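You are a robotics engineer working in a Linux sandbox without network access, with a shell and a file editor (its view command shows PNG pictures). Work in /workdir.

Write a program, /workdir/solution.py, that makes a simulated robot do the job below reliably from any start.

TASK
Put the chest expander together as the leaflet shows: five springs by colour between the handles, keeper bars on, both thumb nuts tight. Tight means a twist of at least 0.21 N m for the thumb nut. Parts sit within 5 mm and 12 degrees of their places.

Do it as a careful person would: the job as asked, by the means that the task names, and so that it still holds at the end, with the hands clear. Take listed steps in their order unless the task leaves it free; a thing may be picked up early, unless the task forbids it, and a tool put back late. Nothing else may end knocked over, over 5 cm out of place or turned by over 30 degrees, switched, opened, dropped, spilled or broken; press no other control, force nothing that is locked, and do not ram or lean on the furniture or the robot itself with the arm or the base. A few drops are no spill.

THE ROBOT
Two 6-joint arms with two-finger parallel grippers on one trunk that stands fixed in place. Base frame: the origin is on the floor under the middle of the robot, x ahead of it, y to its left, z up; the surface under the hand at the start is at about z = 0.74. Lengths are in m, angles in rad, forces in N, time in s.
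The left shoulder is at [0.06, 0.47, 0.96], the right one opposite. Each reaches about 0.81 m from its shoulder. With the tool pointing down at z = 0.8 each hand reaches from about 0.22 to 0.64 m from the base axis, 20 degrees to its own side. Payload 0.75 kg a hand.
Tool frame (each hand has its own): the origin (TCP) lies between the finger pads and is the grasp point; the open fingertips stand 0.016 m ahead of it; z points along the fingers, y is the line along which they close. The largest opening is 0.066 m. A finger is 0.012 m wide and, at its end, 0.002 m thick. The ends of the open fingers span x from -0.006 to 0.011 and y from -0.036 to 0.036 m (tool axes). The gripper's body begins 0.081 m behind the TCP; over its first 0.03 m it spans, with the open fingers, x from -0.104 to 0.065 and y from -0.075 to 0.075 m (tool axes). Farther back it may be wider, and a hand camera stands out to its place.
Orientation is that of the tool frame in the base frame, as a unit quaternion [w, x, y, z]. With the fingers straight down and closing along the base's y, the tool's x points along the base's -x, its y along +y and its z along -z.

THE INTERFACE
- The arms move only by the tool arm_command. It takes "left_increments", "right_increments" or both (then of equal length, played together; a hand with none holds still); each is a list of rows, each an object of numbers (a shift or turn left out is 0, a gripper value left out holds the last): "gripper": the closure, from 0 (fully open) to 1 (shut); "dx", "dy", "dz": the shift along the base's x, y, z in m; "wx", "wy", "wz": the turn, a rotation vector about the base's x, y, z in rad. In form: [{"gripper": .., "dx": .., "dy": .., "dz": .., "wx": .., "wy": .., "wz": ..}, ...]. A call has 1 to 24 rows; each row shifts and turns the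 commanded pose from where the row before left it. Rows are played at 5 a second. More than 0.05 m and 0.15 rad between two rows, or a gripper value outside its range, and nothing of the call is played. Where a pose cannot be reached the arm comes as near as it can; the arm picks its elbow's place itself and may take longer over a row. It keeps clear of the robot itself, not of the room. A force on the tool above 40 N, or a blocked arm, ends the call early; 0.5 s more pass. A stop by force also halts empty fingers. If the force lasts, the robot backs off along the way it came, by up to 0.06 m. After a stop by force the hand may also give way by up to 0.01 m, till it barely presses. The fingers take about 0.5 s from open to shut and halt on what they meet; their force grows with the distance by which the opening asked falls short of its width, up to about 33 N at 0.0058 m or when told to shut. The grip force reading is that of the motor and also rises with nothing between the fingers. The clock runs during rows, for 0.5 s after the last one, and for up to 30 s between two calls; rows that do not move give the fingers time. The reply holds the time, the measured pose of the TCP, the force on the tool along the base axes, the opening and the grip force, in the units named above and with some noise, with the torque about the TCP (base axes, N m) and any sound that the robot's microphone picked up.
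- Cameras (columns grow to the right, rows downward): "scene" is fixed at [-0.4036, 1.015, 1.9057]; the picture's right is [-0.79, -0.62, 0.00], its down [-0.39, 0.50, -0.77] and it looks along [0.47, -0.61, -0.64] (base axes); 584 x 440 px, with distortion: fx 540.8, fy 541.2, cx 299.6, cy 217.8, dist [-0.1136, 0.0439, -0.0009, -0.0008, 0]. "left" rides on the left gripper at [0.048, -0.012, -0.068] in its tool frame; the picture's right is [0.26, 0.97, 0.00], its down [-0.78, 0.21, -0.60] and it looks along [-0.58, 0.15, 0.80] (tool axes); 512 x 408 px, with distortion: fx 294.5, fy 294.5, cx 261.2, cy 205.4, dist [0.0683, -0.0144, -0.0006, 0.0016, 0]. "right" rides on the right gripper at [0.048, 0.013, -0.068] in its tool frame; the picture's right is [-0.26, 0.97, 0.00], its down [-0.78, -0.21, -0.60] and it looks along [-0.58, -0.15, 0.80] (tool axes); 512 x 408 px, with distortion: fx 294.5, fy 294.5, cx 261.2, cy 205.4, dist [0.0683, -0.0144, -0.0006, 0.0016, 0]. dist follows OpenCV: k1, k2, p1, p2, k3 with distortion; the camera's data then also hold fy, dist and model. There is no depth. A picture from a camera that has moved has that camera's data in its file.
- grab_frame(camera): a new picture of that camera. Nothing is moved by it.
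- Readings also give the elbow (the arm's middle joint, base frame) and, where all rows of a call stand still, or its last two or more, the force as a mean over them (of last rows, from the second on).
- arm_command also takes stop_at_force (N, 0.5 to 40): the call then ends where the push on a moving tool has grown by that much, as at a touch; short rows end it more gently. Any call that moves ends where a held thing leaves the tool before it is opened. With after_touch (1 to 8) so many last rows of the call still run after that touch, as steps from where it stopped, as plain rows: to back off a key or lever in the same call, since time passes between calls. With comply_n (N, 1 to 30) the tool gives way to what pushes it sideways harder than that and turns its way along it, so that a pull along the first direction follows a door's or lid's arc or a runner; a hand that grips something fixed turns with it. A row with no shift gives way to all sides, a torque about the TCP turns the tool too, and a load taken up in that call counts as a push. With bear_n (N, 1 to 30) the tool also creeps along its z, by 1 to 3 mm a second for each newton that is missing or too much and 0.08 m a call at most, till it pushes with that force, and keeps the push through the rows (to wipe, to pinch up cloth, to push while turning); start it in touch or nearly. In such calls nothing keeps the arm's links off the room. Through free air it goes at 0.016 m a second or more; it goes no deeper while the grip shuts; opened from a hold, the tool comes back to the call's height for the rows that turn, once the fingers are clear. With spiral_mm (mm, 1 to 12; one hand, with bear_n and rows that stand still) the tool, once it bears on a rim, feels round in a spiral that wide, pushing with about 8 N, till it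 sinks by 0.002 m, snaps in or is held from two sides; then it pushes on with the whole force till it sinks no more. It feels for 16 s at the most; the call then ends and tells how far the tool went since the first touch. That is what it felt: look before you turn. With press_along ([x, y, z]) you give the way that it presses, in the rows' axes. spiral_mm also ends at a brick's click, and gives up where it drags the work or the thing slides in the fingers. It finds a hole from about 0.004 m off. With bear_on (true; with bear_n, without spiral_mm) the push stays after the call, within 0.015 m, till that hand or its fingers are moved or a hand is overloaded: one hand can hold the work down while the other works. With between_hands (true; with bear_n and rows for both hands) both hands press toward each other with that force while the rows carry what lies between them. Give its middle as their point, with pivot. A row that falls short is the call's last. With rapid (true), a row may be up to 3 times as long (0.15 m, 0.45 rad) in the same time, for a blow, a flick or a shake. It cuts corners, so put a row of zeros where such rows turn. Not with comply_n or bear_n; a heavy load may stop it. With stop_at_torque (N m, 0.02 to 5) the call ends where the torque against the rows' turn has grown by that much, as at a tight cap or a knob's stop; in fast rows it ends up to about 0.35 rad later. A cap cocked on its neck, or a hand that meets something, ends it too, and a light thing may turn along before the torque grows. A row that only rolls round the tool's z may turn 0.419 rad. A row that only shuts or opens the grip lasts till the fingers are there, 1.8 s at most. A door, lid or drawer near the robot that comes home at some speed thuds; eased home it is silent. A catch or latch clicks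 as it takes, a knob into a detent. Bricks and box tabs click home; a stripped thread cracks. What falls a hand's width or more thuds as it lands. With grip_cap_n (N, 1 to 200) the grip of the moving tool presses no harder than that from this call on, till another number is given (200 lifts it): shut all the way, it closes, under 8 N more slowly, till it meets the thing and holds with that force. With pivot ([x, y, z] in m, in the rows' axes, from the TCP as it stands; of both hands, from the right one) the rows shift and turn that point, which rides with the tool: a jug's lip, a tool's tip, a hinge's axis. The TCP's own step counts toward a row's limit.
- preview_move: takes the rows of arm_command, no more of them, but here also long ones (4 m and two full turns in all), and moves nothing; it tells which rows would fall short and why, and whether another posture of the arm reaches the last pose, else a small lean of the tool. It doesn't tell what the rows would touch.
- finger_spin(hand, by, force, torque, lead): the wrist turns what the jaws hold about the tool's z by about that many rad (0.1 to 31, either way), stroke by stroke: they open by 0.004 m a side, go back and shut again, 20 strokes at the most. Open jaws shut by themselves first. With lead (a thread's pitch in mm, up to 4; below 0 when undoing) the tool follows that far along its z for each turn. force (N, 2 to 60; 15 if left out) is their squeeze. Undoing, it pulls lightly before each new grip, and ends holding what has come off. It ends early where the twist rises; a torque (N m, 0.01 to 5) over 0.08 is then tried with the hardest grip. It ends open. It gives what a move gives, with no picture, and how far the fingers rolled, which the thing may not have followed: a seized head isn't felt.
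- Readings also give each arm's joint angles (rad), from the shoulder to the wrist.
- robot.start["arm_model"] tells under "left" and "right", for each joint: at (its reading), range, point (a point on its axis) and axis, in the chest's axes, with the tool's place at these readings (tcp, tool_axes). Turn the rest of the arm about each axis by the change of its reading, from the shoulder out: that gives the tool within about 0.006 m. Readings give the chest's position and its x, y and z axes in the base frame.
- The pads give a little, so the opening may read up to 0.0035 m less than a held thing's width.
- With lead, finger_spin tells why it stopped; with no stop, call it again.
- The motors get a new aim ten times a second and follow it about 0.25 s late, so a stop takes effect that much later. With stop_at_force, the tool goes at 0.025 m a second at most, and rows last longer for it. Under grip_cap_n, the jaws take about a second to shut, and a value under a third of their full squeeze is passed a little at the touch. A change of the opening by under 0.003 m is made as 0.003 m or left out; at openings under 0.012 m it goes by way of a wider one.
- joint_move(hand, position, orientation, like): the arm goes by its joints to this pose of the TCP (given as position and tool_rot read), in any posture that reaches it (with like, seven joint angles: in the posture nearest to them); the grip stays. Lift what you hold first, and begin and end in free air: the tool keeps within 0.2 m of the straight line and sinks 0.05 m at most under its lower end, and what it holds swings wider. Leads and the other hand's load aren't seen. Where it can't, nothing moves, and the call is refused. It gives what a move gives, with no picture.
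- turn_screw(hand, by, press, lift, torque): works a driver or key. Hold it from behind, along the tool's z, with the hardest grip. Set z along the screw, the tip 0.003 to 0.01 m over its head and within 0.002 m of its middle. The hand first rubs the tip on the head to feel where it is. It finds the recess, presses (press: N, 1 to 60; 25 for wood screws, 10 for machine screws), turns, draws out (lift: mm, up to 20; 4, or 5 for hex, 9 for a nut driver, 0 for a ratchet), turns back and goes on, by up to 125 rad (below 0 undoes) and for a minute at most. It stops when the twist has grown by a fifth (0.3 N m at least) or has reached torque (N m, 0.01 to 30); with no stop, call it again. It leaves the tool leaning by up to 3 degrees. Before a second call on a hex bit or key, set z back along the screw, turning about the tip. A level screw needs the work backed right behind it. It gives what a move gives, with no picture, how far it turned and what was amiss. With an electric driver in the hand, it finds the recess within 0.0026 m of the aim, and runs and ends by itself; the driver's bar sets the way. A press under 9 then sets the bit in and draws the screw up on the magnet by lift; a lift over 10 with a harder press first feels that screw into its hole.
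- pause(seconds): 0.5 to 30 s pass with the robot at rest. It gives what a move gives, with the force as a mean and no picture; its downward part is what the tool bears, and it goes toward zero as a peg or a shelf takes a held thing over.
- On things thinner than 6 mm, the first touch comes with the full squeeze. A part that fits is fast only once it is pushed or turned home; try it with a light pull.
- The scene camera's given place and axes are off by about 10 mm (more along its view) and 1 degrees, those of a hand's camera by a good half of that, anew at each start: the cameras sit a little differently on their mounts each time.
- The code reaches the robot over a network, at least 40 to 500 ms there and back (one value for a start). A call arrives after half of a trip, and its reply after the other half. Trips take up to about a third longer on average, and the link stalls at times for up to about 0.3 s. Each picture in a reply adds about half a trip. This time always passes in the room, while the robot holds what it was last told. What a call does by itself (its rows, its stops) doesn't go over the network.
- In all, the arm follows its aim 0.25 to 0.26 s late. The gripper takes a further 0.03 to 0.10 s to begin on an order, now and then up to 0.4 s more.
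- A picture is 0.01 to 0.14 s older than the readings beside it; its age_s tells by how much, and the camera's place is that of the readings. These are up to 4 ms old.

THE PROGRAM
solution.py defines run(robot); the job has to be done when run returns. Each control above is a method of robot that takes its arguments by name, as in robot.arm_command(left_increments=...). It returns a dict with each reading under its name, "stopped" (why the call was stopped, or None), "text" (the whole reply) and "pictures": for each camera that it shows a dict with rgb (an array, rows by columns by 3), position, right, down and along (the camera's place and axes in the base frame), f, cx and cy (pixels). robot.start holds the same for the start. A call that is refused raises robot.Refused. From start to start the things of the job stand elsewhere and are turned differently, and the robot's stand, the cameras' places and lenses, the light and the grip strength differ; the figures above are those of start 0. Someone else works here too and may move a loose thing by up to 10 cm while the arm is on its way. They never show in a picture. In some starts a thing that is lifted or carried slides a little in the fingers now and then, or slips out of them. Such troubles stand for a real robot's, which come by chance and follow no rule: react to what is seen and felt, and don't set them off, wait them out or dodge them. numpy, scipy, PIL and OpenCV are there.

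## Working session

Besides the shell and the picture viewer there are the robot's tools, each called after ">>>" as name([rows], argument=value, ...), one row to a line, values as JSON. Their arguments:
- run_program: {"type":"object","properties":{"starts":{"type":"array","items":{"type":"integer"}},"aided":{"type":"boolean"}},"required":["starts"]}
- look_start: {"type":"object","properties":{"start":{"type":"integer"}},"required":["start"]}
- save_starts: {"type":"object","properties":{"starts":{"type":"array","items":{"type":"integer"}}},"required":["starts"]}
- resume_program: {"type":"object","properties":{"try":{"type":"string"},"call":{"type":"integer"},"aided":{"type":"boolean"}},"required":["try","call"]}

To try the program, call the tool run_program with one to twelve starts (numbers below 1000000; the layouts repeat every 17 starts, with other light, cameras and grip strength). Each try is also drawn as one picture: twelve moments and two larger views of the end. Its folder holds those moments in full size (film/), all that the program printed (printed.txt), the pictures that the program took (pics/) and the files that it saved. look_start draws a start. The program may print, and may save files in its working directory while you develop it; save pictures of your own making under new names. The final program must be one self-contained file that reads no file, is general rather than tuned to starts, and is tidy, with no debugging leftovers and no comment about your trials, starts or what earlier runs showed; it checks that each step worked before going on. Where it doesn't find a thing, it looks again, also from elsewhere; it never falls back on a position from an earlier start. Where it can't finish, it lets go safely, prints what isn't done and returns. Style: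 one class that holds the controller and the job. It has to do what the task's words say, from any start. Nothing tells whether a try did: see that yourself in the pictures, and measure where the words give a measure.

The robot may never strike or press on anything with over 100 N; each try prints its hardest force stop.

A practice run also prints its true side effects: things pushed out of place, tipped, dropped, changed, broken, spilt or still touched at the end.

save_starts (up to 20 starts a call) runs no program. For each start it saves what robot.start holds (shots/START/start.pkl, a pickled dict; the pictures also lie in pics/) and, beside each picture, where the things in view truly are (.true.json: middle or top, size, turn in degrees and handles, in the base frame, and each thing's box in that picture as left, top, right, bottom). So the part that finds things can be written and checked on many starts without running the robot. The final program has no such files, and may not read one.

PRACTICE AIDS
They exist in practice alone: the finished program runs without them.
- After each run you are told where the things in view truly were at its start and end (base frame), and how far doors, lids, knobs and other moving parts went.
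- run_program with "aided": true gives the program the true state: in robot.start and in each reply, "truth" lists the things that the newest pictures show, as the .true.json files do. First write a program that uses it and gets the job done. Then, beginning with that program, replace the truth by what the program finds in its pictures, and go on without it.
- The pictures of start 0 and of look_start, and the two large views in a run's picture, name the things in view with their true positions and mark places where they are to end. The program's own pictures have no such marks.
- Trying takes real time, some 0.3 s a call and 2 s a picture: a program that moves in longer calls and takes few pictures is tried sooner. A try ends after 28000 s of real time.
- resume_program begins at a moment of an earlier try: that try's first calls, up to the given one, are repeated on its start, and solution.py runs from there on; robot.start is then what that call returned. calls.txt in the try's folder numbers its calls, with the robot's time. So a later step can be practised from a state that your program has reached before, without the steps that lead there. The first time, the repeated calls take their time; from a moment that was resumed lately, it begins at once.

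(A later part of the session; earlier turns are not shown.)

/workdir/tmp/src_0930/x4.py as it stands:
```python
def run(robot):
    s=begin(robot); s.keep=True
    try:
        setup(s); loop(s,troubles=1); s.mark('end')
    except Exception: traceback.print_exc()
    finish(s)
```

```bash
cd /workdir; cat src/c_motion.py src/d_survey.py
```

```text
    # ---------------------------------------------------------------------------------- moving

    def call(self, control, **arguments):
        reply = self.absorb(getattr(self.robot, control)(**arguments))
        for arm in self.arms:
            if reply["stopped"] and arm.name + "_increments" in arguments:
                arm.aim, arm.adrift = arm.joints + self.SAG, True
        return reply

    def reach(self, arm, goal, elbow=0.5):
        """The joint readings that put the tool truly at the goal, or None if the arm cannot take that pose well."""
        bearing = -np.arctan2(*(goal[:3, 3] - arm.points[1])[1::-1])
        seed = np.array([arm.side * bearing, 0, 1.2, 0, 1.4, arm.side * (bearing + yaw_of(goal) + np.pi)])
        joints = solve(arm, frame(-arm.shift) @ goal, seed + arm.offsets)
        if joints is None:
            return None
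        joints = joints - arm.offsets
        joints[5] = wrap(joints[5])
        inside = (joints > arm.limits[:, 0] + 0.06).all() and (joints < arm.limits[:, 1] - 0.06).all()
        return joints if inside and joints[2] > elbow and abs(joints[3]) < 1.5 and joints[4] > 0.25 else None

    def move(self, arm, goal, pace=1.0, touch=False):
        target = self.reach(arm, goal, elbow=0.3)
        if target is None:
            raise RuntimeError(f"the {arm.name} hand cannot reach {goal[:3, 3].round(2)}")
        self.drive(arm, target - arm.play * np.exp(-np.abs(target - arm.joints) / 0.03), pace, touch)

    def drive(self, arm, target, pace=1.0, touch=False):
        """Takes the tool along a straight line to these joint readings, aiming past each joint's friction."""
        start = arm.joints
        begin, end = chain(arm, start)[0], chain(arm, target)[0]
        span = max(np.linalg.norm(end[:3, 3] - begin[:3, 3]) / 0.04, np.abs(target - start).max() / 0.11)
        count = int(np.ceil(1.5 * span / pace + 1e-6))
        rows, before, aim = [], start, chain(arm, arm.aim)[0]
        for share in 0.5 - 0.5 * np.cos(np.pi * np.arange(1, count + 1) / count):
            joints = start + share * (target - start)
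            on_line = frame((begin + share * (end - begin))[:3, 3], chain(arm, joints)[0][:3, :3])
            straight = solve(arm, on_line, joints)
            joints = straight if straight is not None and straight[2] > 0.3 else joints
            sense = np.sign(joints - before) * (np.abs(joints - start) > 0.001)
            before, arm.aim = joints, joints + arm.bias + arm.band * sense
            rows += self.rows(aim, chain(arm, arm.aim)[0])
            aim = chain(arm, arm.aim)[0]
        for first in range(0, len(rows), 24):
            stopped = self.call("arm_command", **{arm.name + "_increments": rows[first:first + 24]})["stopped"]
            if stopped:
                raise RuntimeError(stopped)
        if not touch:
            error, far = target - arm.joints, np.abs(target - start).max() > 0.1
            arm.bias = arm.bias + error * (0.9 if far else 0.3)
            arm.band = np.clip(arm.band + error * sense * (0.03 if far else 0.15), 0.5 * self.BAND, 1.6 * self.BAND)

    @staticmethod
    def rows(begin, end):
        change = np.r_[end[:3, 3] - begin[:3, 3], twist(end @ inverse(begin))[3:]]
        count = int(max(np.linalg.norm(change[:3]) / 0.049, np.linalg.norm(change[3:]) / 0.148)) + 1
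        return [dict(zip(("dx", "dy", "dz", "wx", "wy", "wz"), map(float, change / count))) for _ in range(count)]

    def miss(self, arm, goal, points=((0, 0, 0.012),)):
        """How far these points of the tool are from where the goal would put them."""
        return carry(self.tool(arm), points) - carry(goal, points)

    def nudge(self, arm, goal, points=((0, 0, 0.012),), touch=False, pace=1.0):
        """A small correction. A heavy joint takes part only if it gains more than its sticking costs."""
        tool, twists = self.tool(arm), self.tool_rates(arm)[:, arm.at_offsets]
        weights = np.array([1, 1, 0.5]) / np.sqrt(len(points))
        rates = np.vstack([(twists[:3] + np.cross(twists[3:].T, point).T) * weights[:, None]
                           for point in carry(tool, points)] + [0.04 * twists[3:]])
        gap = np.r_[(-self.miss(arm, goal, points) * weights).ravel(), 0.04 * twist(goal @ inverse(tool))[3:]]
        options = []
        for heavy in itertools.product((0, 1), repeat=3):
            used = np.array(heavy + (1, 1, 1))
            change = np.linalg.lstsq(rates * used, gap, rcond=None)[0]
            cost = np.square(gap - rates @ change).sum() + np.square(rates * used * 0.0025).sum()
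            options.append((cost, heavy, change))
        self.drive(arm, arm.joints + min(options)[2], pace, touch)

    def settle(self, arm, goal, within, points=((0, 0, 0.012),), height=0.0015, tries=10):
        """Corrects the pose until the points are close enough to their places, or the tool proves to be held up."""
        bias, held_up = arm.bias, 0
        for _ in range(tries):
            miss = self.miss(arm, goal, points)
            if np.linalg.norm(miss[:, :2], axis=1).max() < within and abs(miss[:, 2].mean()) < height:
                return True
            held_up = held_up + 1 if miss[:, 2].mean() > height else 0
            if held_up > 3:
                break
            self.nudge(arm, goal, points)
        arm.bias = bias
        return False

    def roll(self, arm, angle, rate=0.4, still=0, **options):
        """Turns the wrist alone, clockwise as seen from above. Tells why it was stopped, if it was."""
        count = min(int(abs(angle) / rate) + 1, 24)
        row = dict(zip(("wx", "wy", "wz"), map(float, -arm.side * chain(arm, arm.aim)[1][3:, 5] * angle / count)))
        arm.aim = arm.aim - (0, 0, 0, 0, 0, arm.side * angle)
        rows = [row] * count + [{"dx": 0.0}] * still
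        return self.call("arm_command", **{arm.name + "_increments": rows}, **options)["stopped"]

    @staticmethod
    def wound(arm):
        """How far the wrist stands anticlockwise of the middle of its range."""
        return arm.side * arm.joints[5]

    def relax(self, arm):
        """Takes back any push, so that the tool stays where it is when the fingers open."""
        self.drive(arm, arm.joints, touch=True)

    def grip(self, arm, width, **options):
        closure, arm.shut = float(np.clip(1 - width / self.OPEN, 0, 1)), width == 0
        self.call("arm_command", **{arm.name + "_increments": [{"gripper": closure}]}, **options)

    def look(self, arm, *wanted):
        """Takes a picture at rest and learns from it. Tells whether the first wanted part was made out."""
        self.call("pause", seconds=0.5)
        view = self.develop(arm, self.robot.grab_frame(camera=arm.name)["pictures"][arm.name])
        self.view = view
        return self.study(view, wanted)

    def viewpoint(self, arm, spot, distance, yaw=np.pi, tilts=(0, 0.25, 0.5)):
        """A tool pose within reach from which the camera has the spot above the middle of its picture."""
        for tilt, swing in itertools.product(tilts, (0, 0.4, -0.4, 0.8, -0.8)):
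            pose = downward((0, 0, 0), yaw + swing, tilt)
            pose = frame(spot - carry(pose @ arm.mount, distance * np.array([0, -0.28, 0.96]))) @ pose
            if self.reach(arm, pose) is not None:
                return pose
        return None

    def travel(self, arm, goal, pace=1.0):
        """Goes to a pose at a height that clears everything on the table."""
        here = self.tool(arm)
        if np.linalg.norm((goal - here)[:2, 3]) > 0.03 or np.linalg.norm(twist(inverse(here) @ goal)[3:]) > 0.3:
            self.make_room(arm, goal)
            self.rise(arm)
            if goal[2, 3] < self.CLEAR - 0.01:
                self.move(arm, raised(goal, self.CLEAR - goal[2, 3]), pace)
        self.move(arm, goal, pace)

    def make_room(self, arm, goal):
        """Sends the other hand to its side if it is in the way."""
        other = self.other(arm)
        gaps = np.linspace(self.tool(arm)[:2, 3], goal[:2, 3], 9) - self.tool(other)[:2, 3]
        if np.linalg.norm(gaps, axis=1).min() < 0.235 or (arm.side * gaps[:, 1]).min() < 0.12:
            self.rest(other)

    def release(self, arm):
        """Opens the fingers round a nut on its stud or a handle on the table."""
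        self.relax(arm)
        for handle in self.handles:
            if handle.holder is arm:
                self.hand_over(handle, None)
                self.shake([handle], 0.003)
                self.rests(handle, TABLE)
        self.grip(arm, 0.048, grip_cap_n=200)

    def rise(self, arm):
        if arm.shut and not arm.part:
            self.release(arm)
        here = self.tool(arm)
        if here[2, 3] < self.CLEAR - 0.01:
            self.move(arm, raised(here, self.CLEAR - here[2, 3]), pace=0.5)

    def rest(self, arm):
        """Takes a hand to its side. If a stop has left the arm with an unknown aim, it is given a known one there."""
        self.rise(arm)
        self.move(arm, downward((0.36, arm.side * 0.45, 1.0), np.pi))
        if arm.adrift:
            pose = chain(arm, arm.joints + self.SAG)[0]
            arm.aim, arm.bias, arm.adrift = arm.joints + self.SAG, self.SAG, False
            self.call("joint_move", hand=arm.name, position=pose[:3, 3].tolist(), like=self.reply[arm.name + "_joint angles"],
                      orientation=np.roll(Rotation.from_matrix(pose[:3, :3]).as_quat(), 1).tolist())

    # ---------------------------------------------------------------------------- the overview

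    def survey(self):
        """Finds all parts, calibrates both arms on them and maps the bare table."""
        views = []

        def look_from(arm, pose, parts):
            if pose is not None:
                self.travel(arm, pose)
                self.look(arm, *parts)
                views.append((arm, arm.joints, SimpleNamespace(image=self.view.image, valid=self.view.valid, lens=arm.lens)))

        lots = self.handles + self.keepers + self.nuts, self.springs
        for arm, board, parts in zip(self.arms, self.boards, lots):
            for x, y, z in itertools.product((0.33, 0.42, 0.25), (0.35, 0.25, 0.45), (1.08, 1.0)):
                if board.pose is None:
                    look_from(arm, downward((x, arm.side * y, z), np.pi), [board])
            if board.pose is None:
                raise RuntimeError(f"the {board.name} is not to be seen")
            for x, y, distance, swing in ((0, 0, 0.38, 0), (-0.04, 0.05, 0.3, 0.5), (0.02, 0, 0.3, -0.5),
                                          (-0.05, -0.17, 0.36, 0), (-0.1, -0.3, 0.42, -0.2)):
                spot = board.pose[:3, 3] + (x, arm.side * y, 0)
                look_from(arm, self.viewpoint(arm, spot, distance, np.pi + arm.side * swing), [board] + parts)
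        for part in self.parts:
            if part.pose is None:
                self.find(part)
        self.map_table(views)

    def find(self, part, afresh=False):
        """Seeks a part, first about where it was last seen, then over both halves of the table."""
        spots = [] if part.pose is None else [np.r_[part.pose[:2, 3], TABLE]] * 2
        if afresh:
            self.forget(part, None)
        middle = (self.boards[0].pose[:3, 3] + self.boards[1].pose[:3, 3]) / 2
        side = -1 if part in self.springs else 1
        spots += [middle + (x, half * y, 0) for half in (side, -side) for y in (0.33, 0.13, 0.48) for x in (-0.07, 0.08)]
        for k, spot in enumerate(spots):
            arm = min(self.arms, key=lambda arm: self.distance(arm, spot[:2]))
            pose = self.viewpoint(arm, spot, 0.3, np.pi + (0.35 if k % 2 else -0.35))
            if pose is None:
                continue
            self.travel(arm, pose)
            if part.pose is None or not self.look(arm, part):
                self.forget(part, None)
                self.look(arm, part)
            if part.pose is not None:
                return
        raise RuntimeError(f"a {part.name} is not to be seen")

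    @staticmethod
    def footprint(parts, poses=None, margin=0.0):
        """The cells of the map that these parts cover."""
        cells = np.zeros(MAP_SIZE[::-1], np.uint8)
        for part, pose in zip(parts, poses or [part.pose for part in parts]):
            (x0, y0, _), (x1, y1, _) = part.model.low - margin, part.model.high + margin
            corners = carry(pose, [(x0, y0, 0), (x1, y0, 0), (x1, y1, 0), (x0, y1, 0)])[:, :2]
            cv2.fillConvexPoly(cells, np.rint((corners - MAP_CORNER) / MAP_PITCH).astype(np.int32), 1)
        return cells > 0

    def map_table(self, views):
        """Marks the cells that have the table's own colour, or that only a part or a board covers."""
        covered = self.footprint(self.parts, margin=0.012)
        around = self.footprint(self.boards, margin=0.05) & ~covered
        votes = np.zeros(covered.shape)
        for arm, joints, view in views:
            camera = frame(arm.shift) @ chain(arm, joints + arm.offsets)[0] @ arm.mount
            view.image = cv2.GaussianBlur(view.image, (0, 0), 1.2)
            image, valid = from_above(view, camera, TABLE, MAP_CORNER, MAP_SIZE, MAP_PITCH)
            if (valid & around).sum() > 200:
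                ratio = np.log(image.clip(5) / np.median(image[valid & around], axis=0))
                alike = (np.ptp(ratio, axis=2) < 0.17) & (np.abs(ratio.mean(2) + 0.05) < 0.45)
                votes += valid * np.where(alike, 1.5, -1)
        bare = cv2.morphologyEx((votes > 0).astype(np.uint8), cv2.MORPH_OPEN, np.ones((3, 3)))
        count, labels = cv2.connectedComponents(bare)
        bare = np.isin(labels, [k for k in range(1, count) if (labels[around] == k).sum() > 50])
        hull = np.zeros(bare.shape, np.uint8)
        cv2.fillConvexPoly(hull, cv2.convexHull(np.argwhere(bare | self.footprint(self.boards))[:, ::-1].astype(np.int32)), 1)
        self.table = cv2.morphologyEx((bare | covered).astype(np.uint8), cv2.MORPH_CLOSE, np.ones((5, 5))) & hull > 0
```

```bash
cd /workdir; cat src/e_handle.py
```

```text
    # ------------------------------------------------------------------- taking and laying down

    @staticmethod
    def level(pose):
        return flat(*pose[:3, 3], yaw_of(pose))

    def grasp_frame(self, part):
        """The part's pose as the holds are reckoned from it: a spring's roll and a doubtful slant do not count."""
        if part in self.nuts and part.holder:
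            axis = part.holder.hold.pose[:3, :3] @ part.pose[:3, 2]
            slant = np.cross((0, 0, 1), axis) * (axis[2] < 0.997)
            return frame(part.pose[:3, 3], part.holder.hold.pose[:3, :3].T @ turn(slant))
        if part in self.springs:
            along = part.pose[:3, 0]
            across = np.cross((0, 0, -1 if part.holder else 1), along)
            across /= np.linalg.norm(across)
            return frame(part.pose[:3, 3], np.c_[along, across, np.cross(along, across)])
        return self.level(part.pose) if not part.holder and part.pose[2, 2] > 0.998 else part.pose

    def carrying(self, arm, goal, rise=0.0):
        """The tool pose that has the held part so far above the goal."""
        return raised(goal, rise) @ inverse(self.grasp_frame(arm.part))

    @staticmethod
    def alike(part, pose):
        """All poses in which the part would lie just as in this one."""
        return [pose @ flat(0, 0, 0, yaw) for yaw in np.arange(0, 6.2, part.period or np.pi / 6)]

    def crowded(self, part, tool, width):
        """Whether the opened fingers would meet another part."""
        points = np.array([(x * (1 + rise / 25), side * (width / 2 + thick * (0.002 + rise * 4.5e-4)), 0.016 - rise * 1e-3)
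                           for x in (-0.004, 0.003, 0.01) for side in (1, -1) for thick in (0, 1) for rise in (0, 6, 12, 20, 30)])
        return any(inside(other.model, carry(inverse(other.pose) @ tool, points), 5e-4) for other in self.parts
                   if other is not part and other not in self.boards and other.pose is not None and not other.holder)

    def ways(self, arm, part, start, goal):
        """The cost of each hold for carrying a part from start to goal, and the goal's best form for it."""
        poses = np.array([hold.pose for hold in part.model.holds])
        goals = self.alike(part, goal)
        there = np.array([strain(arm, goal @ poses) for goal in goals])
        costs = np.array([hold.cost for hold in part.model.holds]) + strain(arm, start @ poses) + there.min(0)
        return costs, [goals[k] for k in there.argmin(0)]

    def best_way(self, part, goal, arms, suits=lambda hold, end: True):
        """Arm, hold and goal for one carry, or None if no single arm can do it."""
        start, options = self.grasp_frame(part), []
        for arm in arms:
            costs, goals = self.ways(arm, part, start, goal)
            options += [(cost, arm, hold, end) for cost, hold, end in zip(costs, part.model.holds, goals)
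                        if cost < np.inf and suits(hold, end)]
        for cost, arm, hold, end in sorted(options, key=lambda option: option[0]):
            if all(self.reach(arm, raised(pose @ hold.pose, rise), elbow=0.42) is not None
                   for pose in (start, end) for rise in (0, 0.08)) and not self.crowded(part, start @ hold.pose, hold.width + 0.008):
                return SimpleNamespace(cost=cost, arm=arm, hold=hold, goal=end)
        return None

    def free_poses(self, model, height, ignored, yaws, rank, margin, count=12):
        """For each heading, the best-ranked places where a model fits on the bare table."""
        others = [part for part in self.parts if part not in ignored and part.pose is not None and not part.holder]
        free = (self.table & ~self.footprint(others, margin=margin)).astype(np.uint8)
        for yaw in yaws:
            (x0, y0, _), (x1, y1, _) = model.low, model.high
            corners = carry(flat(0, 0, 0, yaw), [(x0, y0, 0), (x1, y0, 0), (x1, y1, 0), (x0, y1, 0)])[:, :2] / MAP_PITCH
            half = int(np.abs(corners).max()) + 1
            kernel = cv2.fillConvexPoly(np.zeros((2 * half + 1,) * 2, np.uint8), np.rint(corners + half).astype(np.int32), 1)
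            places = MAP_CORNER + MAP_PITCH * np.argwhere(cv2.erode(free, kernel, borderValue=0))[:, ::-1]
            for k in np.argsort(rank(places, yaw))[:count * 4:4]:
                yield flat(*places[k], height, yaw)

    def distance(self, arm, places):
        return np.linalg.norm(places - arm.points[1][:2], axis=-1)

    def stopover(self, part, goal, last):
        """A way to a free place from which the last arm can take the part on to its goal."""
        start = self.grasp_frame(part)
        first = min(self.arms, key=lambda arm: self.distance(arm, start[:2, 3]))
        padded = SimpleNamespace(low=part.model.low - 0.011, high=part.model.high + 0.011)
        options = []
        for pose in self.free_poses(padded, TABLE + (0.0075 if part in self.springs else 0), [part],
                                    np.arange(0, part.period or 0.1, np.pi / 6),
                                    lambda places, yaw: np.maximum(np.maximum(self.distance(first, places), self.distance(last, places)), 0.55)
                                    + 0.05 * np.linalg.norm(places - start[:2, 3], axis=1), 0.015):
            options.append((self.ways(first, part, start, pose)[0].min() + self.ways(last, part, pose, goal)[0].min(), pose))
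        for cost, pose in sorted(options, key=lambda option: option[0])[:8]:
            way = cost < np.inf and self.best_way(part, pose, [first])
            if way:
                return way
        raise RuntimeError(f"a {part.name} is out of reach")

    def grasp(self, part, way, margin=0.006):
        """Shuts the fingers on a part, after a look from above and another from close by."""
        arm, hold = way.arm, way.hold
        goal = self.grasp_frame(part) @ hold.pose
        for rise in (0.08, 0.022):
            self.travel(arm, raised(goal, rise))
            if not self.look(arm, part):
                part.missing = True
                raise RuntimeError("it is not where it was")
            before, goal = goal, self.grasp_frame(part) @ hold.pose
            if np.abs(twist(inverse(before) @ goal) / ([0.012] * 3 + [0.12] * 3)).max() > 1:
                raise RuntimeError("it has been moved")
        self.grip(arm, hold.width + 2 * margin)
        self.settle(arm, raised(goal, 0.018), 0.0015, height=0.003)
        self.move(arm, raised(goal, 0.003))
        self.settle(arm, goal, 0.001, height=0.001, tries=5)
        self.shake([part], 0.0005)
        if np.linalg.norm(self.miss(arm, goal)) > 0.0035:
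            raise RuntimeError("the fingers do not get to it")
        self.grip(arm, 0.0)
        self.report("gripped", part, mm(arm.width), six(inverse(goal) @ self.tool(arm)))
        if not -0.005 < arm.width - hold.width < 0.003:
            self.grip(arm, hold.width + 2 * margin)
            raise RuntimeError("the fingers missed it")
        # The shut fingers have centred the part and squared it to their faces.
        tips = self.tool(arm) @ frame(TIP)
        off = twist(inverse(tips) @ self.grasp_frame(part) @ hold.pose @ frame(TIP))
        off *= (0, 1, 0, 0, 0, part.period > 0)
        off[3] = 0 if hold.round else np.arcsin((inverse(tips) @ part.pose)[1, 2])
        self.forget(part, frame(TIP) @ step(-off) @ inverse(tips) @ part.pose)
        part.holder, arm.part, arm.hold = arm, part, hold
        self.doubt[part.at, part.at] += self.slid(part, 1.0)

    def pick(self, part, way):
        if part.pose[2, 3] < TABLE + BOARD + 0.003:
            part.home = self.level(part.pose)
        self.grasp(part, way)
        self.move(way.arm, raised(self.tool(way.arm), 0.035), pace=0.4)

    def check_hold(self, arm, *others):
        """Checks by the opening and by a picture that the part is in the hand, and learns how it sits there."""
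        part = arm.part
        if arm.width < arm.hold.width - 0.006:
            raise RuntimeError("it has slipped out")
        seen = self.look(arm, part, *others)
        self.report("held", part, mm(arm.width), six(part.pose @ arm.hold.pose))
        return seen

    def let_go(self, arm, margin=0.004):
        """Opens a little, rises clear, and only then opens wide."""
        part, arm.part = arm.part, None
        self.hand_over(part, None)
        self.shake([part], 0.0008, 0.002)
        self.grip(arm, arm.hold.width + 2 * margin)
        self.move(arm, raised(self.tool(arm), 0.03), pace=0.4)
        self.grip(arm, self.OPEN)
        self.move(arm, raised(self.tool(arm), 0.04))

    def lay(self, arm, goal, within=0.002, watched=False):
        """Lays the held part down; goal() tells where. The other hand's camera may help."""
        part = arm.part
        if np.linalg.norm(self.miss(arm, self.carrying(arm, goal()))[0, :2]) > 0.02:
            self.travel(arm, self.carrying(arm, goal(), 0.04), pace=0.7)
            self.check_hold(arm)
            self.move(arm, self.carrying(arm, goal(), 0.007), pace=0.5)
        else:
            self.move(arm, raised(self.tool(arm), 0.004), pace=0.5)
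            self.check_hold(arm)
        if watched:
            self.look(self.other(arm), *self.handles)
        corners = carry(part.pose, np.array([part.model.low, part.model.high]) * (1, 1, 0))
        self.settle(arm, self.carrying(arm, goal(), 0.0025), within, corners, 0.001)
        self.report("laid", part, six(inverse(goal()) @ self.place(part)), self.reply[arm.name + "_contact_force"])
        self.let_go(arm)
        self.rests(part, goal()[2, 3])
        part.missing = not self.look(arm, part)
        self.report("lies", part, six(inverse(goal()) @ self.place(part)))

    def rests(self, part, height, within=0.0002):
        """Tells the filter that a part has come to lie level at this height."""
        self.shake([part], 0, 0.01)
        self.fuse(lambda: (part.pose, adjoint(inverse(part.pose)) @ self.place_rates(part)),
                  flat(*part.pose[:2, 3], height, yaw_of(part.pose)), spread(0, 0, 1, 0.1, 0.1, 0) / within ** 2)

    def off(self, part, goal):
        """How far the rim of a part is from where the goal would have it."""
        corners = np.array(list(itertools.product(*zip(part.model.low, part.model.high))))
        if not part.period:
            return np.linalg.norm(part.pose[:3, 3] - goal[:3, 3])
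        return min(np.linalg.norm(carry(part.pose, corners) - carry(pose, corners), axis=1).max()
                   for pose in self.alike(part, goal))

    def bring(self, part, goal, arm, within=0.002, watched=False):
        """One carry toward a place on the table: to the place itself, or else to a stopover on the way there."""
        near = self.off(part, goal()) < 0.018
        way = self.best_way(part, goal(), [arm], lambda hold, end: not near or np.trace(inverse(end) @ part.pose) > 3)
        if way and way.cost < 1:
            turned = inverse(goal()) @ way.goal
            if watched:
                self.watch(self.other(arm))
            (self.grasp if near else self.pick)(part, way)
            self.lay(arm, lambda: goal() @ turned, within, watched)
        else:
            way = self.stopover(part, goal(), arm)
            self.report("stopover", part, way.arm.name, six(way.goal), way.hold.tilt, way.hold.lean)
            self.pick(part, way)
            self.lay(way.arm, lambda: way.goal)

    def choose_site(self):
        """The middle of the expander, x toward the left handle: on bare table, each stud well within an arm's reach."""
        core = SimpleNamespace(low=WHOLE.low + (0, 0.006, 0), high=WHOLE.high - (0, 0.006, 0))
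        ignored = self.handles + self.keepers + self.nuts + self.springs

        def rank(places, yaw):
            half = 0.12 * np.array([np.cos(yaw), np.sin(yaw)])
            far = np.maximum(self.distance(self.left, places + half), self.distance(self.right, places - half))
            return np.maximum(far, 0.53) + 0.03 * abs(yaw - np.pi / 2) + 0.05 * far

        options = [(rank(pose[:2, 3], yaw_of(pose)) - 2 * margin, pose) for margin in (0.012, 0.008, 0.004)
                   for pose in self.free_poses(core, TABLE, ignored, np.radians(np.arange(30, 151, 3)), rank, margin, 1)]
        if not options:
            raise RuntimeError("there is no room on the table")
        return min(options, key=lambda option: option[0])[1]

    def parking(self, part, arm):
        """A free place beside the work, well within an arm's reach."""
        def rank(places, yaw):
            aside = np.linalg.norm(places - self.site[:2, 3], axis=1)
            return np.abs(self.distance(arm, places) - 0.42) + 0.1 * aside + 10 * np.maximum(0.3 - aside, 0)

        padded = SimpleNamespace(low=part.model.low - 0.02, high=part.model.high + 0.02)
        return next(self.free_poses(padded, TABLE, [part], [np.pi / 2], rank, 0.01))
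```

```bash
cd /workdir; cat src/f_job.py
```

```text
    # -------------------------------------------------------------- handles, springs and keepers

    def watch(self, arm):
        """Points an arm's camera along the springs, from beyond the pegs of its handle."""
        handle = arm.handle.pose
        pose = self.viewpoint(arm, carry(handle, (0, 0, 0.02)), 0.2, yaw_of(handle) + np.pi, (0.4, 0.25))
        if pose is None:
            raise RuntimeError("the handle is out of reach")
        if np.abs(twist(inverse(pose) @ self.tool(arm)) / ([0.015] * 3 + [0.1] * 3)).max() > 1:
            self.travel(arm, pose)

    def inspect(self, *parts):
        """Looks at both handles and at these parts from both ends of the expander."""
        unseen = self.handles + list(parts)
        for arm in self.arms:
            self.watch(arm)
            self.grip(arm, self.OPEN)
            self.look(arm, *self.handles, *parts)
            unseen = [part for part in unseen if id(part) not in self.view.fits]
        self.miss_parts(unseen)

    @staticmethod
    def miss_parts(parts):
        for part in parts:
            part.missing = not part.holder
        if parts:
            raise RuntimeError(f"a {parts[0].name} cannot be made out")

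    def facing(self):
        """The second handle's place."""
        return self.level(self.handles[0].pose) @ flat(0.24, 0, 0, np.pi)

    def pegs(self, spring):
        """Where the spring's eyes belong: right, then left."""
        y = 0.028 * (self.springs.index(spring) - 2)
        return np.array([carry(arm.handle.pose, (0, arm.side * y, 0.01125)) for arm in (self.right, self.left)])

    def span(self, spring):
        """By how much the spring's pegs are farther apart than its eyes."""
        return np.linalg.norm(np.diff(self.pegs(spring), axis=0)) - 0.24

    def mismatch(self):
        """How far the pegs are from a spring's length apart; sideways counts half."""
        second, place = self.handles[1].pose, self.facing()
        return max(*[abs(self.span(spring)) for spring in self.springs], np.linalg.norm((second - place)[:3, 3]) / 2,
                   0.02 * abs(wrap(yaw_of(second) - yaw_of(place))))

    def seat(self, part):
        """The part's pose in the finished expander."""
        if part in self.springs:
            right, left = self.pegs(part)
            return flat(*(left + right) / 2, np.arctan2(*(left - right)[1::-1]))
        lot, height = (self.keepers, 0.0125) if part in self.keepers else (self.nuts, 0.022)
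        return self.level(self.handles[lot.index(part)].pose) @ flat(0, 0, height)

    def is_seated(self, part):
        """Whether a part is on its pegs; a nut may still be high on its stud."""
        if part not in self.parts:
            return True
        if part.pose is None or part.holder:
            return False
        if part in self.springs:
            eyes = carry(part.pose, EYES)
            return min(np.linalg.norm(order - self.pegs(part), axis=1).max() for order in (eyes, eyes[::-1])) < 0.005
        if part in self.nuts:
            x, y, z = (inverse(self.seat(part)) @ part.pose)[:3, 3]
            return np.hypot(x, y) < 0.004 and z < 0.0098
        return self.off(part, self.seat(part)) < 0.004

    def way_to_seat(self, part, arm):
        """The way for an arm to take a part straight to its seat: nuts held upright, springs by their right end."""
        seat = self.seat(part)

        def suits(hold, end):
            if part in self.springs:
                return (inverse(seat) @ end @ hold.pose)[0, 3] < 0
            return not hold.lean and (part in self.keepers or not hold.tilt)

        return self.best_way(part, seat, [arm], suits)

    def in_the_way(self, part):
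        work = self.footprint([SimpleNamespace(model=WHOLE)], [self.site])
        return (self.footprint([part], margin=0.01) & work).any()

    def park(self, part, arm):
        spot = self.parking(part, arm)
        self.bring(part, lambda: spot, arm)

    def mate(self, part, arm, marks, entry, depth, bite):
        """Picks a part and lowers it over its pegs, from the entry's height over its seat to the depth, bite by bite."""
        way, other = self.way_to_seat(part, arm), self.other(arm)
        if way is None:
            raise RuntimeError("it is out of reach")
        turned = inverse(self.seat(part)) @ way.goal
        handles, seen = (arm.handle, (other if part in self.springs else arm).handle), set()
        self.pick(part, way)
        if part not in self.nuts:
            self.watch(other)

        def goal(rise):
            return self.carrying(arm, self.seat(part) @ turned, rise)

        def gaps():
            return carry(self.place(part), marks) - carry(self.seat(part) @ turned, marks)

        def observe(what):
            seen.discard(id(part))
            self.check_hold(arm, handles[0])
            seen.update(self.view.fits)
            if part not in self.nuts:
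                self.look(other, part, handles[1])
                seen.update(self.view.fits)
            self.report(what, part, mm(gaps()).ravel(), six(part.pose @ arm.hold.pose))
            self.miss_parts([thing for thing in (part, *handles) if id(thing) not in seen])
            if abs(self.tool(arm)[2, 2]) < 0.85 or abs(part.pose[1, 2]) > 0.35:
                raise RuntimeError("it sits askew in the hand")
            if part in self.springs and abs(self.span(part)) > 0.003:
                raise RuntimeError("the handles have shifted")

        self.travel(arm, goal(entry + 0.02), pace=0.6)
        for _ in range(4):
            observe("over")
            self.move(arm, goal(entry + 0.007), pace=0.5)
            for _ in range(3):
                self.settle(arm, goal(entry + 0.003), 0.001, carry(part.pose, marks), tries=6)
                observe("hover")
                if np.linalg.norm(gaps()[:, :2], axis=1).max() < 0.0017:
                    break
            self.settle(arm, goal(entry + 0.003), 0.0007, carry(part.pose, marks), 0.002)
            aside = np.eye(4)
            for k in range(8):
                target = max(depth, min(gaps()[:, 2].mean(), entry) - bite)
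                self.nudge(arm, aside @ goal(target), carry(part.pose, marks), touch=True, pace=0.1)
                height = gaps()[:, 2].mean()
                self.report("lowered", part, mm(gaps()).ravel(), self.reply[arm.name + "_contact_force"])
                if height < depth + 0.003:
                    break
                if height > target + 0.6 * bite:
                    aside = frame(turn((0, 0, 2.4 * k))[0] * 0.0004 * np.sqrt(k))
                    self.settle(arm, aside @ goal(height + 0.002), 0.0007, carry(part.pose, marks), tries=4)
            self.doubt[part.at, part.at] += self.slid(part, 0.5)
            observe("down")
            if np.linalg.norm(gaps()[:, :2], axis=1).max() < 0.004 and gaps()[:, 2].max() < depth + 0.0043 and (
                    part in self.springs or self.place(part)[2, 2] > 0.99):
                return
            self.move(arm, raised(self.tool(arm), entry + 0.012 - gaps()[:, 2].min()), pace=0.4)
        raise RuntimeError("it does not go on")

    def put_on(self, part, arm, marks, entry):
        self.mate(part, arm, marks, entry, 0.002, 0.006)
        self.let_go(arm)
        part.missing = not self.look(arm, part, *self.handles)
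        self.report("sits", part, six(inverse(self.seat(part)) @ part.pose), self.is_seated(part), mm(self.mismatch()))

    def put_spring(self, spring):
        self.put_on(spring, self.right, EYES, 0.023 if spring is self.springs[2] else 0.012)

    def put_keeper(self, arm):
        """Puts a keeper bar on, if all springs prove to be on. What is then fixed needs no place of its own."""
        if all(keeper in self.parts for keeper in self.keepers):
            self.inspect(*self.springs)
            self.report("inspected", arm.keeper, [self.is_seated(spring) for spring in self.springs])
            if not all(map(self.is_seated, self.springs)):
                raise RuntimeError("a spring is off its pegs")
        if not self.is_seated(arm.keeper):
            self.put_on(arm.keeper, arm, HOLES, 0.0205)
        if arm.keeper.missing or not self.is_seated(arm.keeper):
            raise RuntimeError("it does not lie on its pegs")
        self.parts.remove(arm.keeper)
        arm.handle.model = self.barred
        if self.other(arm).keeper not in self.parts:
            self.table &= ~self.footprint(self.springs, margin=0.02)
            self.parts = [part for part in self.parts if part not in self.springs]

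    # -------------------------------------------------------------------------------- the nuts

    def start_nut(self, arm):
        """Sets a nut on its stud and gives it a first turn while pressing."""
        self.mate(arm.nut, arm, np.zeros((1, 3)), 0.0115, 0.0055, 0.003)
        self.hand_over(arm.nut, None)
        arm.part = None
        if self.tool(arm)[2, 2] < -0.995:
            self.roll(arm, min(self.wound(arm) + 2.9, 2.0), 0.25)
        self.grip(arm, 0.048)
        self.rise(arm)
        self.shake([arm.handle], 0.002)
        self.shake([arm.nut], 0.002, 0.002)
        arm.nut.missing = not self.look(arm, arm.nut, arm.handle)
        self.report("started", arm.nut, six(inverse(self.seat(arm.nut)) @ arm.nut.pose))

    def steady(self, arm):
        """Holds a handle by its grip, so that the other hand can turn a nut against it."""
        way = self.best_way(arm.handle, arm.handle.pose, [arm], lambda hold, end: not hold.tilt and not hold.lean)
        if way is None:
            raise RuntimeError("the handle is out of reach")
        self.grasp(arm.handle, way)
        arm.part = None
        self.relax(arm)

    def tie(self, arm):
        """Tells the filter that a nut sits upright on its stud."""
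        def expect():
            rates = self.place_rates(arm.nut) - self.place_rates(arm.handle)
            return inverse(arm.handle.pose) @ arm.nut.pose, adjoint(inverse(arm.nut.pose)) @ rates

        pose = expect()[0]
        self.fuse(expect, flat(0, 0, pose[2, 3], yaw_of(pose)), spread(1 / 0.0003, 1 / 0.0003, 0, 1 / 0.01, 1 / 0.01, 0))

    def jostle(self, arm, held=False):
        """Allows for a nut and its handle having moved together; while held, the nut has followed the fingers."""
        shift = frame((carry(self.tool(arm), self.NUT) - arm.nut.pose[:3, 3]) * (held, held, 0))
        arm.nut.pose, arm.handle.pose = shift @ arm.nut.pose, shift @ arm.handle.pose
        self.shake([arm.nut], 0.003, 0.0015)
        self.shake([arm.handle], 0.003)
        self.rests(arm.handle, TABLE, 0.001)
        self.tie(arm)

    def see_nut(self, arm):
        """Looks at a nut on its stud. Gives its height over the seat."""
        if not self.look(arm, arm.nut, arm.handle):
            self.miss_parts([arm.nut, arm.handle])
        self.tie(arm)
        return (arm.nut.pose - self.seat(arm.nut))[2, 3]

    def nut_pose(self, arm, yaw):
        """The tool pose for turning a nut, with the fingertips clear of the keeper."""
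        x, y, z = self.seat(arm.nut)[:3, 3]
        return downward((x, y, max(z, arm.nut.pose[2, 3])), yaw) @ frame(-self.NUT)

    def take_nut(self, arm, wound, force):
        """Winds the open hand back, centres it on the nut and shuts it. Gives the nut's height."""
        self.roll(arm, self.wound(arm) - wound)
        height = self.see_nut(arm)
        goal = self.nut_pose(arm, yaw_of(self.tool(arm)))
        self.settle(arm, goal, 0.0012, tries=6)
        self.relax(arm)
        self.report("take", arm.nut, mm(height), mm(carry(inverse(self.tool(arm)), arm.nut.pose[:3, 3])), six(arm.handle.pose), self.lap())
        if np.linalg.norm(self.miss(arm, goal)) > 0.005:
            raise RuntimeError("the fingers do not get to it")
        self.grip(arm, 0.0, grip_cap_n=force)
        if not 0.021 < arm.width < 0.03:
            raise RuntimeError("the fingers missed it")
        return height

    def leave_nut(self, arm):
        self.jostle(arm, held=True)
        self.release(arm)

    def come_to_nut(self, arm):
        """Takes hold of the far handle with the other hand, and lowers the open fingers round a nut."""
        self.steady(self.other(arm))
        yaw = yaw_of(arm.handle.pose) + np.pi
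        self.travel(arm, raised(self.nut_pose(arm, yaw), 0.02))
        self.grip(arm, 0.048)
        arm.drag = arm.drag or np.mean([self.inch(arm) for _ in range(10)])
        self.jostle(arm)
        self.see_nut(arm)
        self.move(arm, raised(self.nut_pose(arm, yaw), 0.003), pace=0.5)

    def hands_off(self, arm):
        """Lets go of the far handle, lifts both hands and looks at how the expander lies."""
        self.rise(self.other(arm))
        self.rise(arm)
        self.jostle(arm)
        self.rests(arm.handle, TABLE)
        self.inspect()
        self.report("square", arm.nut, mm(self.skew(arm)), mm(self.skew(self.other(arm))), mm(self.span(self.springs[2])))

    def run_down(self, arm):
        """Turns a nut stroke by stroke with a light grip until it bears on the keeper. Keeps the stud in its place."""
        self.come_to_nut(arm)
        home, low = self.level(arm.handle.pose), 0
        for _ in range(14):
            height = self.take_nut(arm, 2.9, 20)
            aside = carry(inverse(home), carry(self.tool(arm), self.NUT))[1]
            shift = -aside * home[:3, 1] * (abs(aside) > 0.004) - (0, 0, 0.003 * (height > 0.0063))
            if shift.any():
                self.nudge(arm, frame(shift) @ self.tool(arm), touch=True, pace=0.5)
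            stopped = self.roll(arm, self.wound(arm) + 2.9, 0.25, stop_at_torque=0.07)
            self.report("stroke", arm.nut, mm(shift), mm(self.miss(arm, self.nut_pose(arm, 0))), self.wound(arm), arm.width, self.tq(arm))
            self.leave_nut(arm)
            low += height < 0.0015
            if stopped or low > 2:
                break
        self.hands_off(arm)
        arm.down = height < 0.0025
        if not arm.down:
            raise RuntimeError("it does not run down")

    def skew(self, arm):
        """How far the other handle's stud lies beside the middle line of an arm's handle."""
        return (inverse(self.level(self.place(arm.handle))) @ self.place(self.other(arm).handle))[1, 3]

    def square(self, arm):
        """Takes up the play of the eyes, which sets the handles parallel. The first nut to be tight also fixes
        the angle of the springs, so until then the holding hand steers that angle."""
        other = self.other(arm)
        push = self.place(other.handle)[:3, 0] * (0.008 if other.tight else -0.008)
        for _ in range(2):
            self.nudge(other, frame(push) @ self.tool(other), touch=True, pace=0.4)
            self.report("drawn", arm.nut, six(self.place(other.handle)), mm(self.miss(arm, self.nut_pose(arm, 0))), self.reply[other.name + "_contact_force"], self.reply[arm.name + "_contact_force"])
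        for _ in range(0 if other.tight else 5):
            for hand in self.arms:
                self.doubt[hand.at_play, hand.at_play] += np.diag(self.PLAY ** 2)       # the links give under the pull
            self.look(other, other.handle)
            self.jostle(arm, held=True)
            self.see_nut(arm)
            self.report("skew", arm.nut, mm(self.skew(arm)), mm(self.skew(other)), mm(carry(inverse(self.tool(arm)), arm.nut.pose[:3, 3])))
            if id(arm.handle) not in self.view.fits or abs(self.skew(arm) - arm.skew) < 0.0012:
                break
            self.roll(other, np.clip((arm.skew - self.skew(arm)) / 0.325, -0.1, 0.1), 0.03)

    def inch(self, arm):
        """Turns the wrist on by a little and gives its motor's torque."""
        self.roll(arm, 0.06, still=2)
        return -chain(arm, arm.joints)[0][:3, 2] @ self.reply[arm.name + "_moment"]

    def tighten(self, arm):
        """Turns the held nut in until the twist is ample or the fingers slip. Gives the greatest twist."""
        readings, twists, pulling = [], np.zeros(1), True
        while self.wound(arm) > -2.9 and not arm.adrift and arm.width > 0.021:
            readings.append(self.inch(arm) - arm.drag)
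            twists = np.convolve(readings, np.ones(3) / 3)
            if twists.max() > 1.7 * self.TWIST or (twists > 0.8 * self.TWIST).sum() >= 10:
                break
            if pulling and twists.max() > 0.6 * self.TWIST:
                self.relax(self.other(arm))
                pulling = False
        self.report("tightened", arm.nut, arm.drag, np.round(readings, 2), twists.max(), self.wound(arm), arm.width)
        return twists.max()

    def fasten(self, arm):
        """Backs a nut off, squares the expander and tightens the nut. If the other nut holds the springs askew,
        this one stays loose until that one has been set anew."""
        other = self.other(arm)
        askew = other.tight and abs(self.skew(other)) > self.leeway + 0.001
        self.come_to_nut(arm)
        self.take_nut(arm, 1.0, 200)
        self.roll(arm, -1.1, 0.15)
        if askew:
            self.leave_nut(arm)
            other.tight, self.leeway = False, self.leeway * 1.2
            return self.hands_off(arm)
        self.square(arm)
        greatest = self.tighten(arm)
        self.leave_nut(arm)
        height = self.see_nut(arm)
        self.hands_off(arm)
        if greatest < 1.2 * self.TWIST or height > 0.003:
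            arm.down = greatest > 0.5 * self.TWIST and height < 0.003
            raise RuntimeError("it does not get tight")
        if max(abs(self.skew(arm)), other.tight * abs(self.skew(other))) > self.leeway + 0.001 * other.tight:
            arm.skew, self.leeway = np.clip(arm.skew - 0.7 * self.skew(arm), -0.01, 0.01), self.leeway * 1.1
            raise RuntimeError("the expander is out of square")
        arm.tight = True

    # --------------------------------------------------------------------------------- the job

    def plan(self):
        """Finds all parts, chooses where to build and gives each arm the handle, keeper and nut of its end."""
        self.survey()
        self.site = self.choose_site()
        self.handles.sort(key=lambda handle: handle.pose[1, 3])
        for lot in (self.keepers, self.nuts):
            lot.sort(key=lambda part: -self.distance(self.right, part.pose[:2, 3]))
        for arm, handle, keeper, nut in zip(self.arms, self.handles, self.keepers, self.nuts):
            arm.handle, arm.keeper, arm.nut = handle, keeper, nut

    def steps(self):
        """The steps that are not done, as name, part and action, in the leaflet's order."""
        first, second = self.handles
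        start = self.site @ flat(0.12, 0, 0, np.pi)
        bare = all(keeper in self.parts for keeper in self.keepers)
        loose = [k for k in (2, 1, 3, 0, 4) if bare and not self.is_seated(self.springs[k])]
        if len(loose) == 5 and self.off(first, start) > 0.015:
            yield "the first handle", first, partial(self.bring, first, lambda: start, self.left)
        if loose and self.mismatch() > (0.0017 if len(loose) == 5 else 0.0024):
            yield "the second handle", second, partial(self.bring, second, self.facing, self.right, 0.0007, True)
        for arm in self.arms:
            for part in (arm.keeper, arm.nut):
                if not self.is_seated(part) and (loose and self.in_the_way(part) or not self.way_to_seat(part, arm)):
                    yield f"fetching the {arm.name} {part.name}", part, partial(self.park, part, arm)
        for k in loose:
            yield f"spring {k + 1} ({self.springs[k].name})", self.springs[k], partial(self.put_spring, self.springs[k])
        for arm in self.arms:
            if arm.keeper in self.parts:
                yield f"the {arm.name} keeper bar", arm.keeper, partial(self.put_keeper, arm)
        for arm in self.arms:
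            if not arm.down and not self.is_seated(arm.nut):
                yield f"putting on the {arm.name} thumb nut", arm.nut, partial(self.start_nut, arm)
            if not arm.down:
                yield f"running down the {arm.name} thumb nut", arm.nut, partial(self.run_down, arm)
            if not arm.tight:
                yield f"tightening the {arm.name} thumb nut", arm.nut, partial(self.fasten, arm)

    def empty_hands(self):
        """Brings both hands up, open and empty; what they hold is laid down."""
        for arm in self.arms:
            self.rise(arm)
            part = arm.part
            if part and arm.width < arm.hold.width - 0.006:
                self.hand_over(part, None)
                arm.part, part.missing = None, True
            elif part:
                home = self.slot() if part in self.springs else part.home
                home = min(self.alike(part, home), key=lambda pose: strain(arm, self.carrying(arm, pose)))
                self.lay(arm, lambda: home)
            if arm.width < self.OPEN - 0.004:
                self.grip(arm, self.OPEN)
        for arm in self.arms:
            if arm.adrift:
                self.rest(arm)

    def slot(self):
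        """A free place on the rails of the spring board."""
        slots = [self.boards[1].pose @ flat(0, 0.042 * k, 0.01925) for k in range(-2, 3)]
        others = np.array([spring.pose[:3, 3] for spring in self.springs if spring.pose is not None and not spring.holder])
        return max(slots, key=lambda slot: np.linalg.norm(others - slot[:3, 3], axis=1).min())

    def next_step(self, failures):
        """Finds whatever has gone missing and does the first step that is not done."""
        self.empty_hands()
        if self.site is None:
            self.plan()
        _, suspect, _ = self.undone[0]
        if failures % 3 == 2 and suspect in self.parts:
            for arm in self.arms:
                self.doubt[arm.at_offsets, arm.at_offsets] += np.eye(6) * 0.005 ** 2
            self.find(suspect, afresh=True)
        for part in self.parts:
            if part.pose is None or part.missing:
                self.find(part)
        self.undone = list(self.steps())
        for name, _, action in self.undone[:1]:
            print("Next:", name)
            action()

    def work(self):
        failures = 0
        for _ in range(100):
            if self.undone and failures < 10:
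                failures = 0 if self.attempt(partial(self.next_step, failures)) else failures + 1
        for action in (self.empty_hands, self.empty_hands, partial(self.rest, self.left), partial(self.rest, self.right)):
            self.attempt(action)
        names = [name for name, _, _ in self.undone]
        print("Not done: " + ", ".join(names) if names else "The chest expander is put together.")

    def attempt(self, action):
        """Tells whether the action went through."""
        try:
            action()
        except (RuntimeError, self.robot.Refused) as trouble:
            print("Trouble:", trouble)
            return False
        return True
```

```bash
cd /workdir; cat src/z_dev.py src/x4.py build.py ed.py; ls; ls runs | tail -40; ls runs/024_start26 | head -30
```

```text
import pickle, time, traceback, builtins
_log=open('log.txt','w') if __name__!='dev' else None
def print(*a):
    builtins.print(*a,file=_log,flush=True)
T0=time.time()
np.set_printoptions(suppress=True, linewidth=220)
def overlay(job,view,scale=1):
    im=cv2.resize(np.clip(view.image,0,255).astype(np.uint8),None,fx=scale,fy=scale,interpolation=cv2.INTER_CUBIC)
    job.stage(view)
    for p in job.parts:
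        if p.pose is None: continue
        T=inverse(job.camera(view.arm))@job.place(p); ch=outline(p.model,inverse(T)[:3,3]); P=carry(T,p.model.points[ch]); P=P[job.in_sight(view,P,view.things)]
        for u in project(view,P): im[min(int((u[1]+.5)*scale),im.shape[0]-1),min(int((u[0]+.5)*scale),im.shape[1]-1)]=(0,255,0) if id(p) in view.fits else (255,0,255)
    return im
def mm(x): return (np.asarray(x)*1e3).round(1)
def six(T): t=twist(T); return np.r_[t[:3]*1e3,np.degrees(t[3:])].round(1)
class Dev(Expander):
    calls=0; looks=0; moves=None; keep=True
    def __init__(s,robot):
        super().__init__(robot); s._models=[p.model for p in s.parts]+[s.barred]
    def state(s):
        d={k:v for k,v in s.__dict__.items() if k not in('robot','view','moves','reply','_models','keep','undone','start0','limit')}
        import io
        f=io.BytesIO(); p=pickle.Pickler(f); big={id(q):('model',i) for i,q in enumerate(s._models)}; big.update({id(a.grid):('grid',i) for i,a in enumerate(s.arms)})
        p.persistent_id=lambda o: big.get(id(o)); p.dump(d); return f.getvalue()
    def restore(s,b):
        import io
        u=pickle.Unpickler(io.BytesIO(b)); u.persistent_load=lambda k: s._models[k[1]] if k[0]=='model' else s.arms[k[1]].grid
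        s.__dict__.update(u.load())
    def call(s,control,**a):
        s.calls+=1; r=super().call(control,**a)
        if s.moves is None: s.moves=[]
        s.moves.append(dict(call=s.calls,control=control,stopped=r['stopped'],**{a.name:dict(q=a.joints,aim=a.aim,bias=a.bias,F=r[a.name+'_contact_force'],M=r[a.name+'_moment'],part=bool(a.part)) for a in s.arms}))
        if r['stopped']: print('  STOP',s.calls,r['stopped'][:200])
        if 'sound' in r['text'].lower() or 'heard' in r['text'].lower(): print('  SOUND',s.calls,[l for l in r['text'].split('\n') if 'sound' in l.lower() or 'heard' in l.lower()])
        return r
    def drive(s,arm,target,*a,**k):
        q0=arm.joints; ok=super().drive(arm,target,*a,**k)
        if s.moves is None: s.moves=[]
        s.moves.append(dict(h=arm.name,q0=q0,q=arm.joints,aim=arm.aim,target=target,a=a,bias=arm.bias,band=arm.band,k=k,F=s.reply[arm.name+'_contact_force']))
        return ok
    def develop(s,arm,picture):
        s.calls+=1; s.looks+=1
        if s.keep: pickle.dump(dict(state=s.state(),arm=arm.name,picture=picture),open(f'L{s.calls:04d}.pkl','wb'))
        return super().develop(arm,picture)
    def study(s,v,wanted=()):
        ok=super().study(v,wanted)
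        print(f'   L{s.calls}',v.arm.name[0],'ok' if ok else 'FAIL',' '.join(f"{'*' if p in wanted else ''}{p.name[:2]}"+(f"{v.fits[id(p)].support*100:.0f}/{getattr(v.fits[id(p)],'level','n')}/{getattr(v.fits[id(p)],'surprise',0):.0f}" if id(p) in v.fits else '--') for p in s.parts if id(p) in v.fits or p in wanted))
        cv2.imwrite(f'L{s.calls:04d}.jpg',overlay(s,v)[...,::-1],[1,92]); return ok
    def report(s,what,part,*a): print(s.calls,what,part.name,*a)
    limit=4500
    def next_step(s,failures):
        if time.time()-T0>s.limit: raise TimeoutError('dev limit')
        s.mark(str(s.calls)); finish(s); print('STEP',s.lap()); super().next_step(failures)
    def plan(s):
        super().plan(); print('site',six(s.site)); cv2.imwrite('map.png',draw_map(s)[...,::-1])
    def tq(s,arm): return round(-float(chain(arm,arm.joints)[0][:3,2]@s.reply[arm.name+'_moment']),3)
    def lap(s): return f"t {s.reply['clock']:.0f} wall {time.time()-T0:.0f}"
    def mark(s,name):
        pickle.dump(dict(state=s.state(),start={k:v for k,v in s.start0.items() if k!='truth'}),open(f'M_{name}.pkl','wb')); print('MARK',name,s.calls,'t',s.reply['clock'])
def begin(robot,resume=None,cls=None):
    cls=cls or Dev
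    if resume:
        d=pickle.load(open(resume,'rb')); job=cls(SimpleNamespace(start=d['start'])); job.restore(d['state']); job.robot=robot; job.start0=d['start']
        job.call('pause',seconds=0.5)
    else:
        job=cls(robot); job.start0=robot.start; pickle.dump(robot.start,open('start.pkl','wb'))
    return job
def finish(job): pickle.dump(job.moves,open('moves.pkl','wb'))

def draw_map(s,extra=()):
    im=np.zeros(s.table.shape+(3,),np.uint8); im[s.table]=(120,120,120); im[s.footprint(s.boards)]=(200,180,130); im[s.footprint([p for p in s.parts if p not in s.boards and not p.holder])]=(255,60,60)
    for e in extra: im[e]=(60,200,255)
    for a in s.arms: cv2.circle(im,tuple(np.rint((a.points[1][:2]-MAP_CORNER)/MAP_PITCH).astype(int)),int(0.595/MAP_PITCH),(0,255,0),1)
    return im.transpose(1,0,2)[::-1,::-1]
def load(run,n,cls=None):
    d=pickle.load(open(f'{run}/L{n:04d}.pkl','rb')); s=(cls or Dev)(SimpleNamespace(start=pickle.load(open(run+'/start.pkl','rb')))); s.restore(d['state']); s.keep=False
    arm=s.left if d['arm']=='left' else s.right
    return s,Expander.develop(s,arm,d['picture'])
def run(robot):
    s=begin(robot); s.keep=True
    try: s.work()
    except Exception: traceback.print_exc()
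    s.mark('end'); finish(s); builtins.print('UNDONE',[u[0] for u in s.undone],s.lap())
import sys
def build(files,out):
    open(out,'w').write(''.join(open('src/'+f).read() for f in files))
if __name__=='__main__':
    import glob,os
    core=sorted(os.path.basename(f) for f in glob.glob('src/[a-f]_*.py'))
    build(core,'core.py'); build(core+['z_dev.py'],'dev.py')
    if len(sys.argv)>1: build(core+sys.argv[1:],'solution.py')
def sub(f,a,b):
    s=open('/workdir/src/'+f).read(); assert s.count(a)==1,(f,a,s.count(a)); open('/workdir/src/'+f,'w').write(s.replace(a,b))
__pycache__
ba.py
ba_init.py
ba_show.py
build.py
core.py
dbg.py
dev.py
devlib.py
dry.py
ed.py
ffit.py
ffit2.py
kerr.py
kerr2.py
kin.py
map.png
mont.py
pics
plot.py
runs
shots
solution.py
src
start0
t10.py
t11.py
t12.py
t13.py
t14.py
t15.py
t16.py
t17.py
t18.py
t19.py
t2.py
t20.py
t21.py
t3.py
t4.py
t5.py
t6.py
t7.py
t8.py
t9.py
t_survey.py
tm.py
tm2.py
tmp
vis0.py
009_start7
009_start9
010_start0
011_start0
012_start0
013_start0
014_start0
015_start0
016_start0
017_start0
018_start0
019_start0
020_start0
021_start0
022_start1
022_start10
022_start11
022_start12
022_start2
022_start3
022_start4
022_start5
022_start6
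022_start7
022_start8
022_start9
023_start0
023_start9
024_start13
024_start14
024_start15
024_start16
024_start17
024_start18
024_start19
024_start21
024_start23
024_start26
024_start27
024_start28
L0007.jpg
L0007.pkl
L0010.jpg
L0010.pkl
L0013.jpg
L0013.pkl
L0016.jpg
L0016.pkl
L0019.jpg
L0019.pkl
L0022.jpg
L0022.pkl
L0025.jpg
L0025.pkl
L0028.jpg
L0028.pkl
L0031.jpg
L0031.pkl
L0034.jpg
L0034.pkl
L0037.jpg
L0037.pkl
L0041.jpg
L0041.pkl
L0044.jpg
L0044.pkl
L0047.jpg
L0047.pkl
L0061.jpg
L0061.pkl
```

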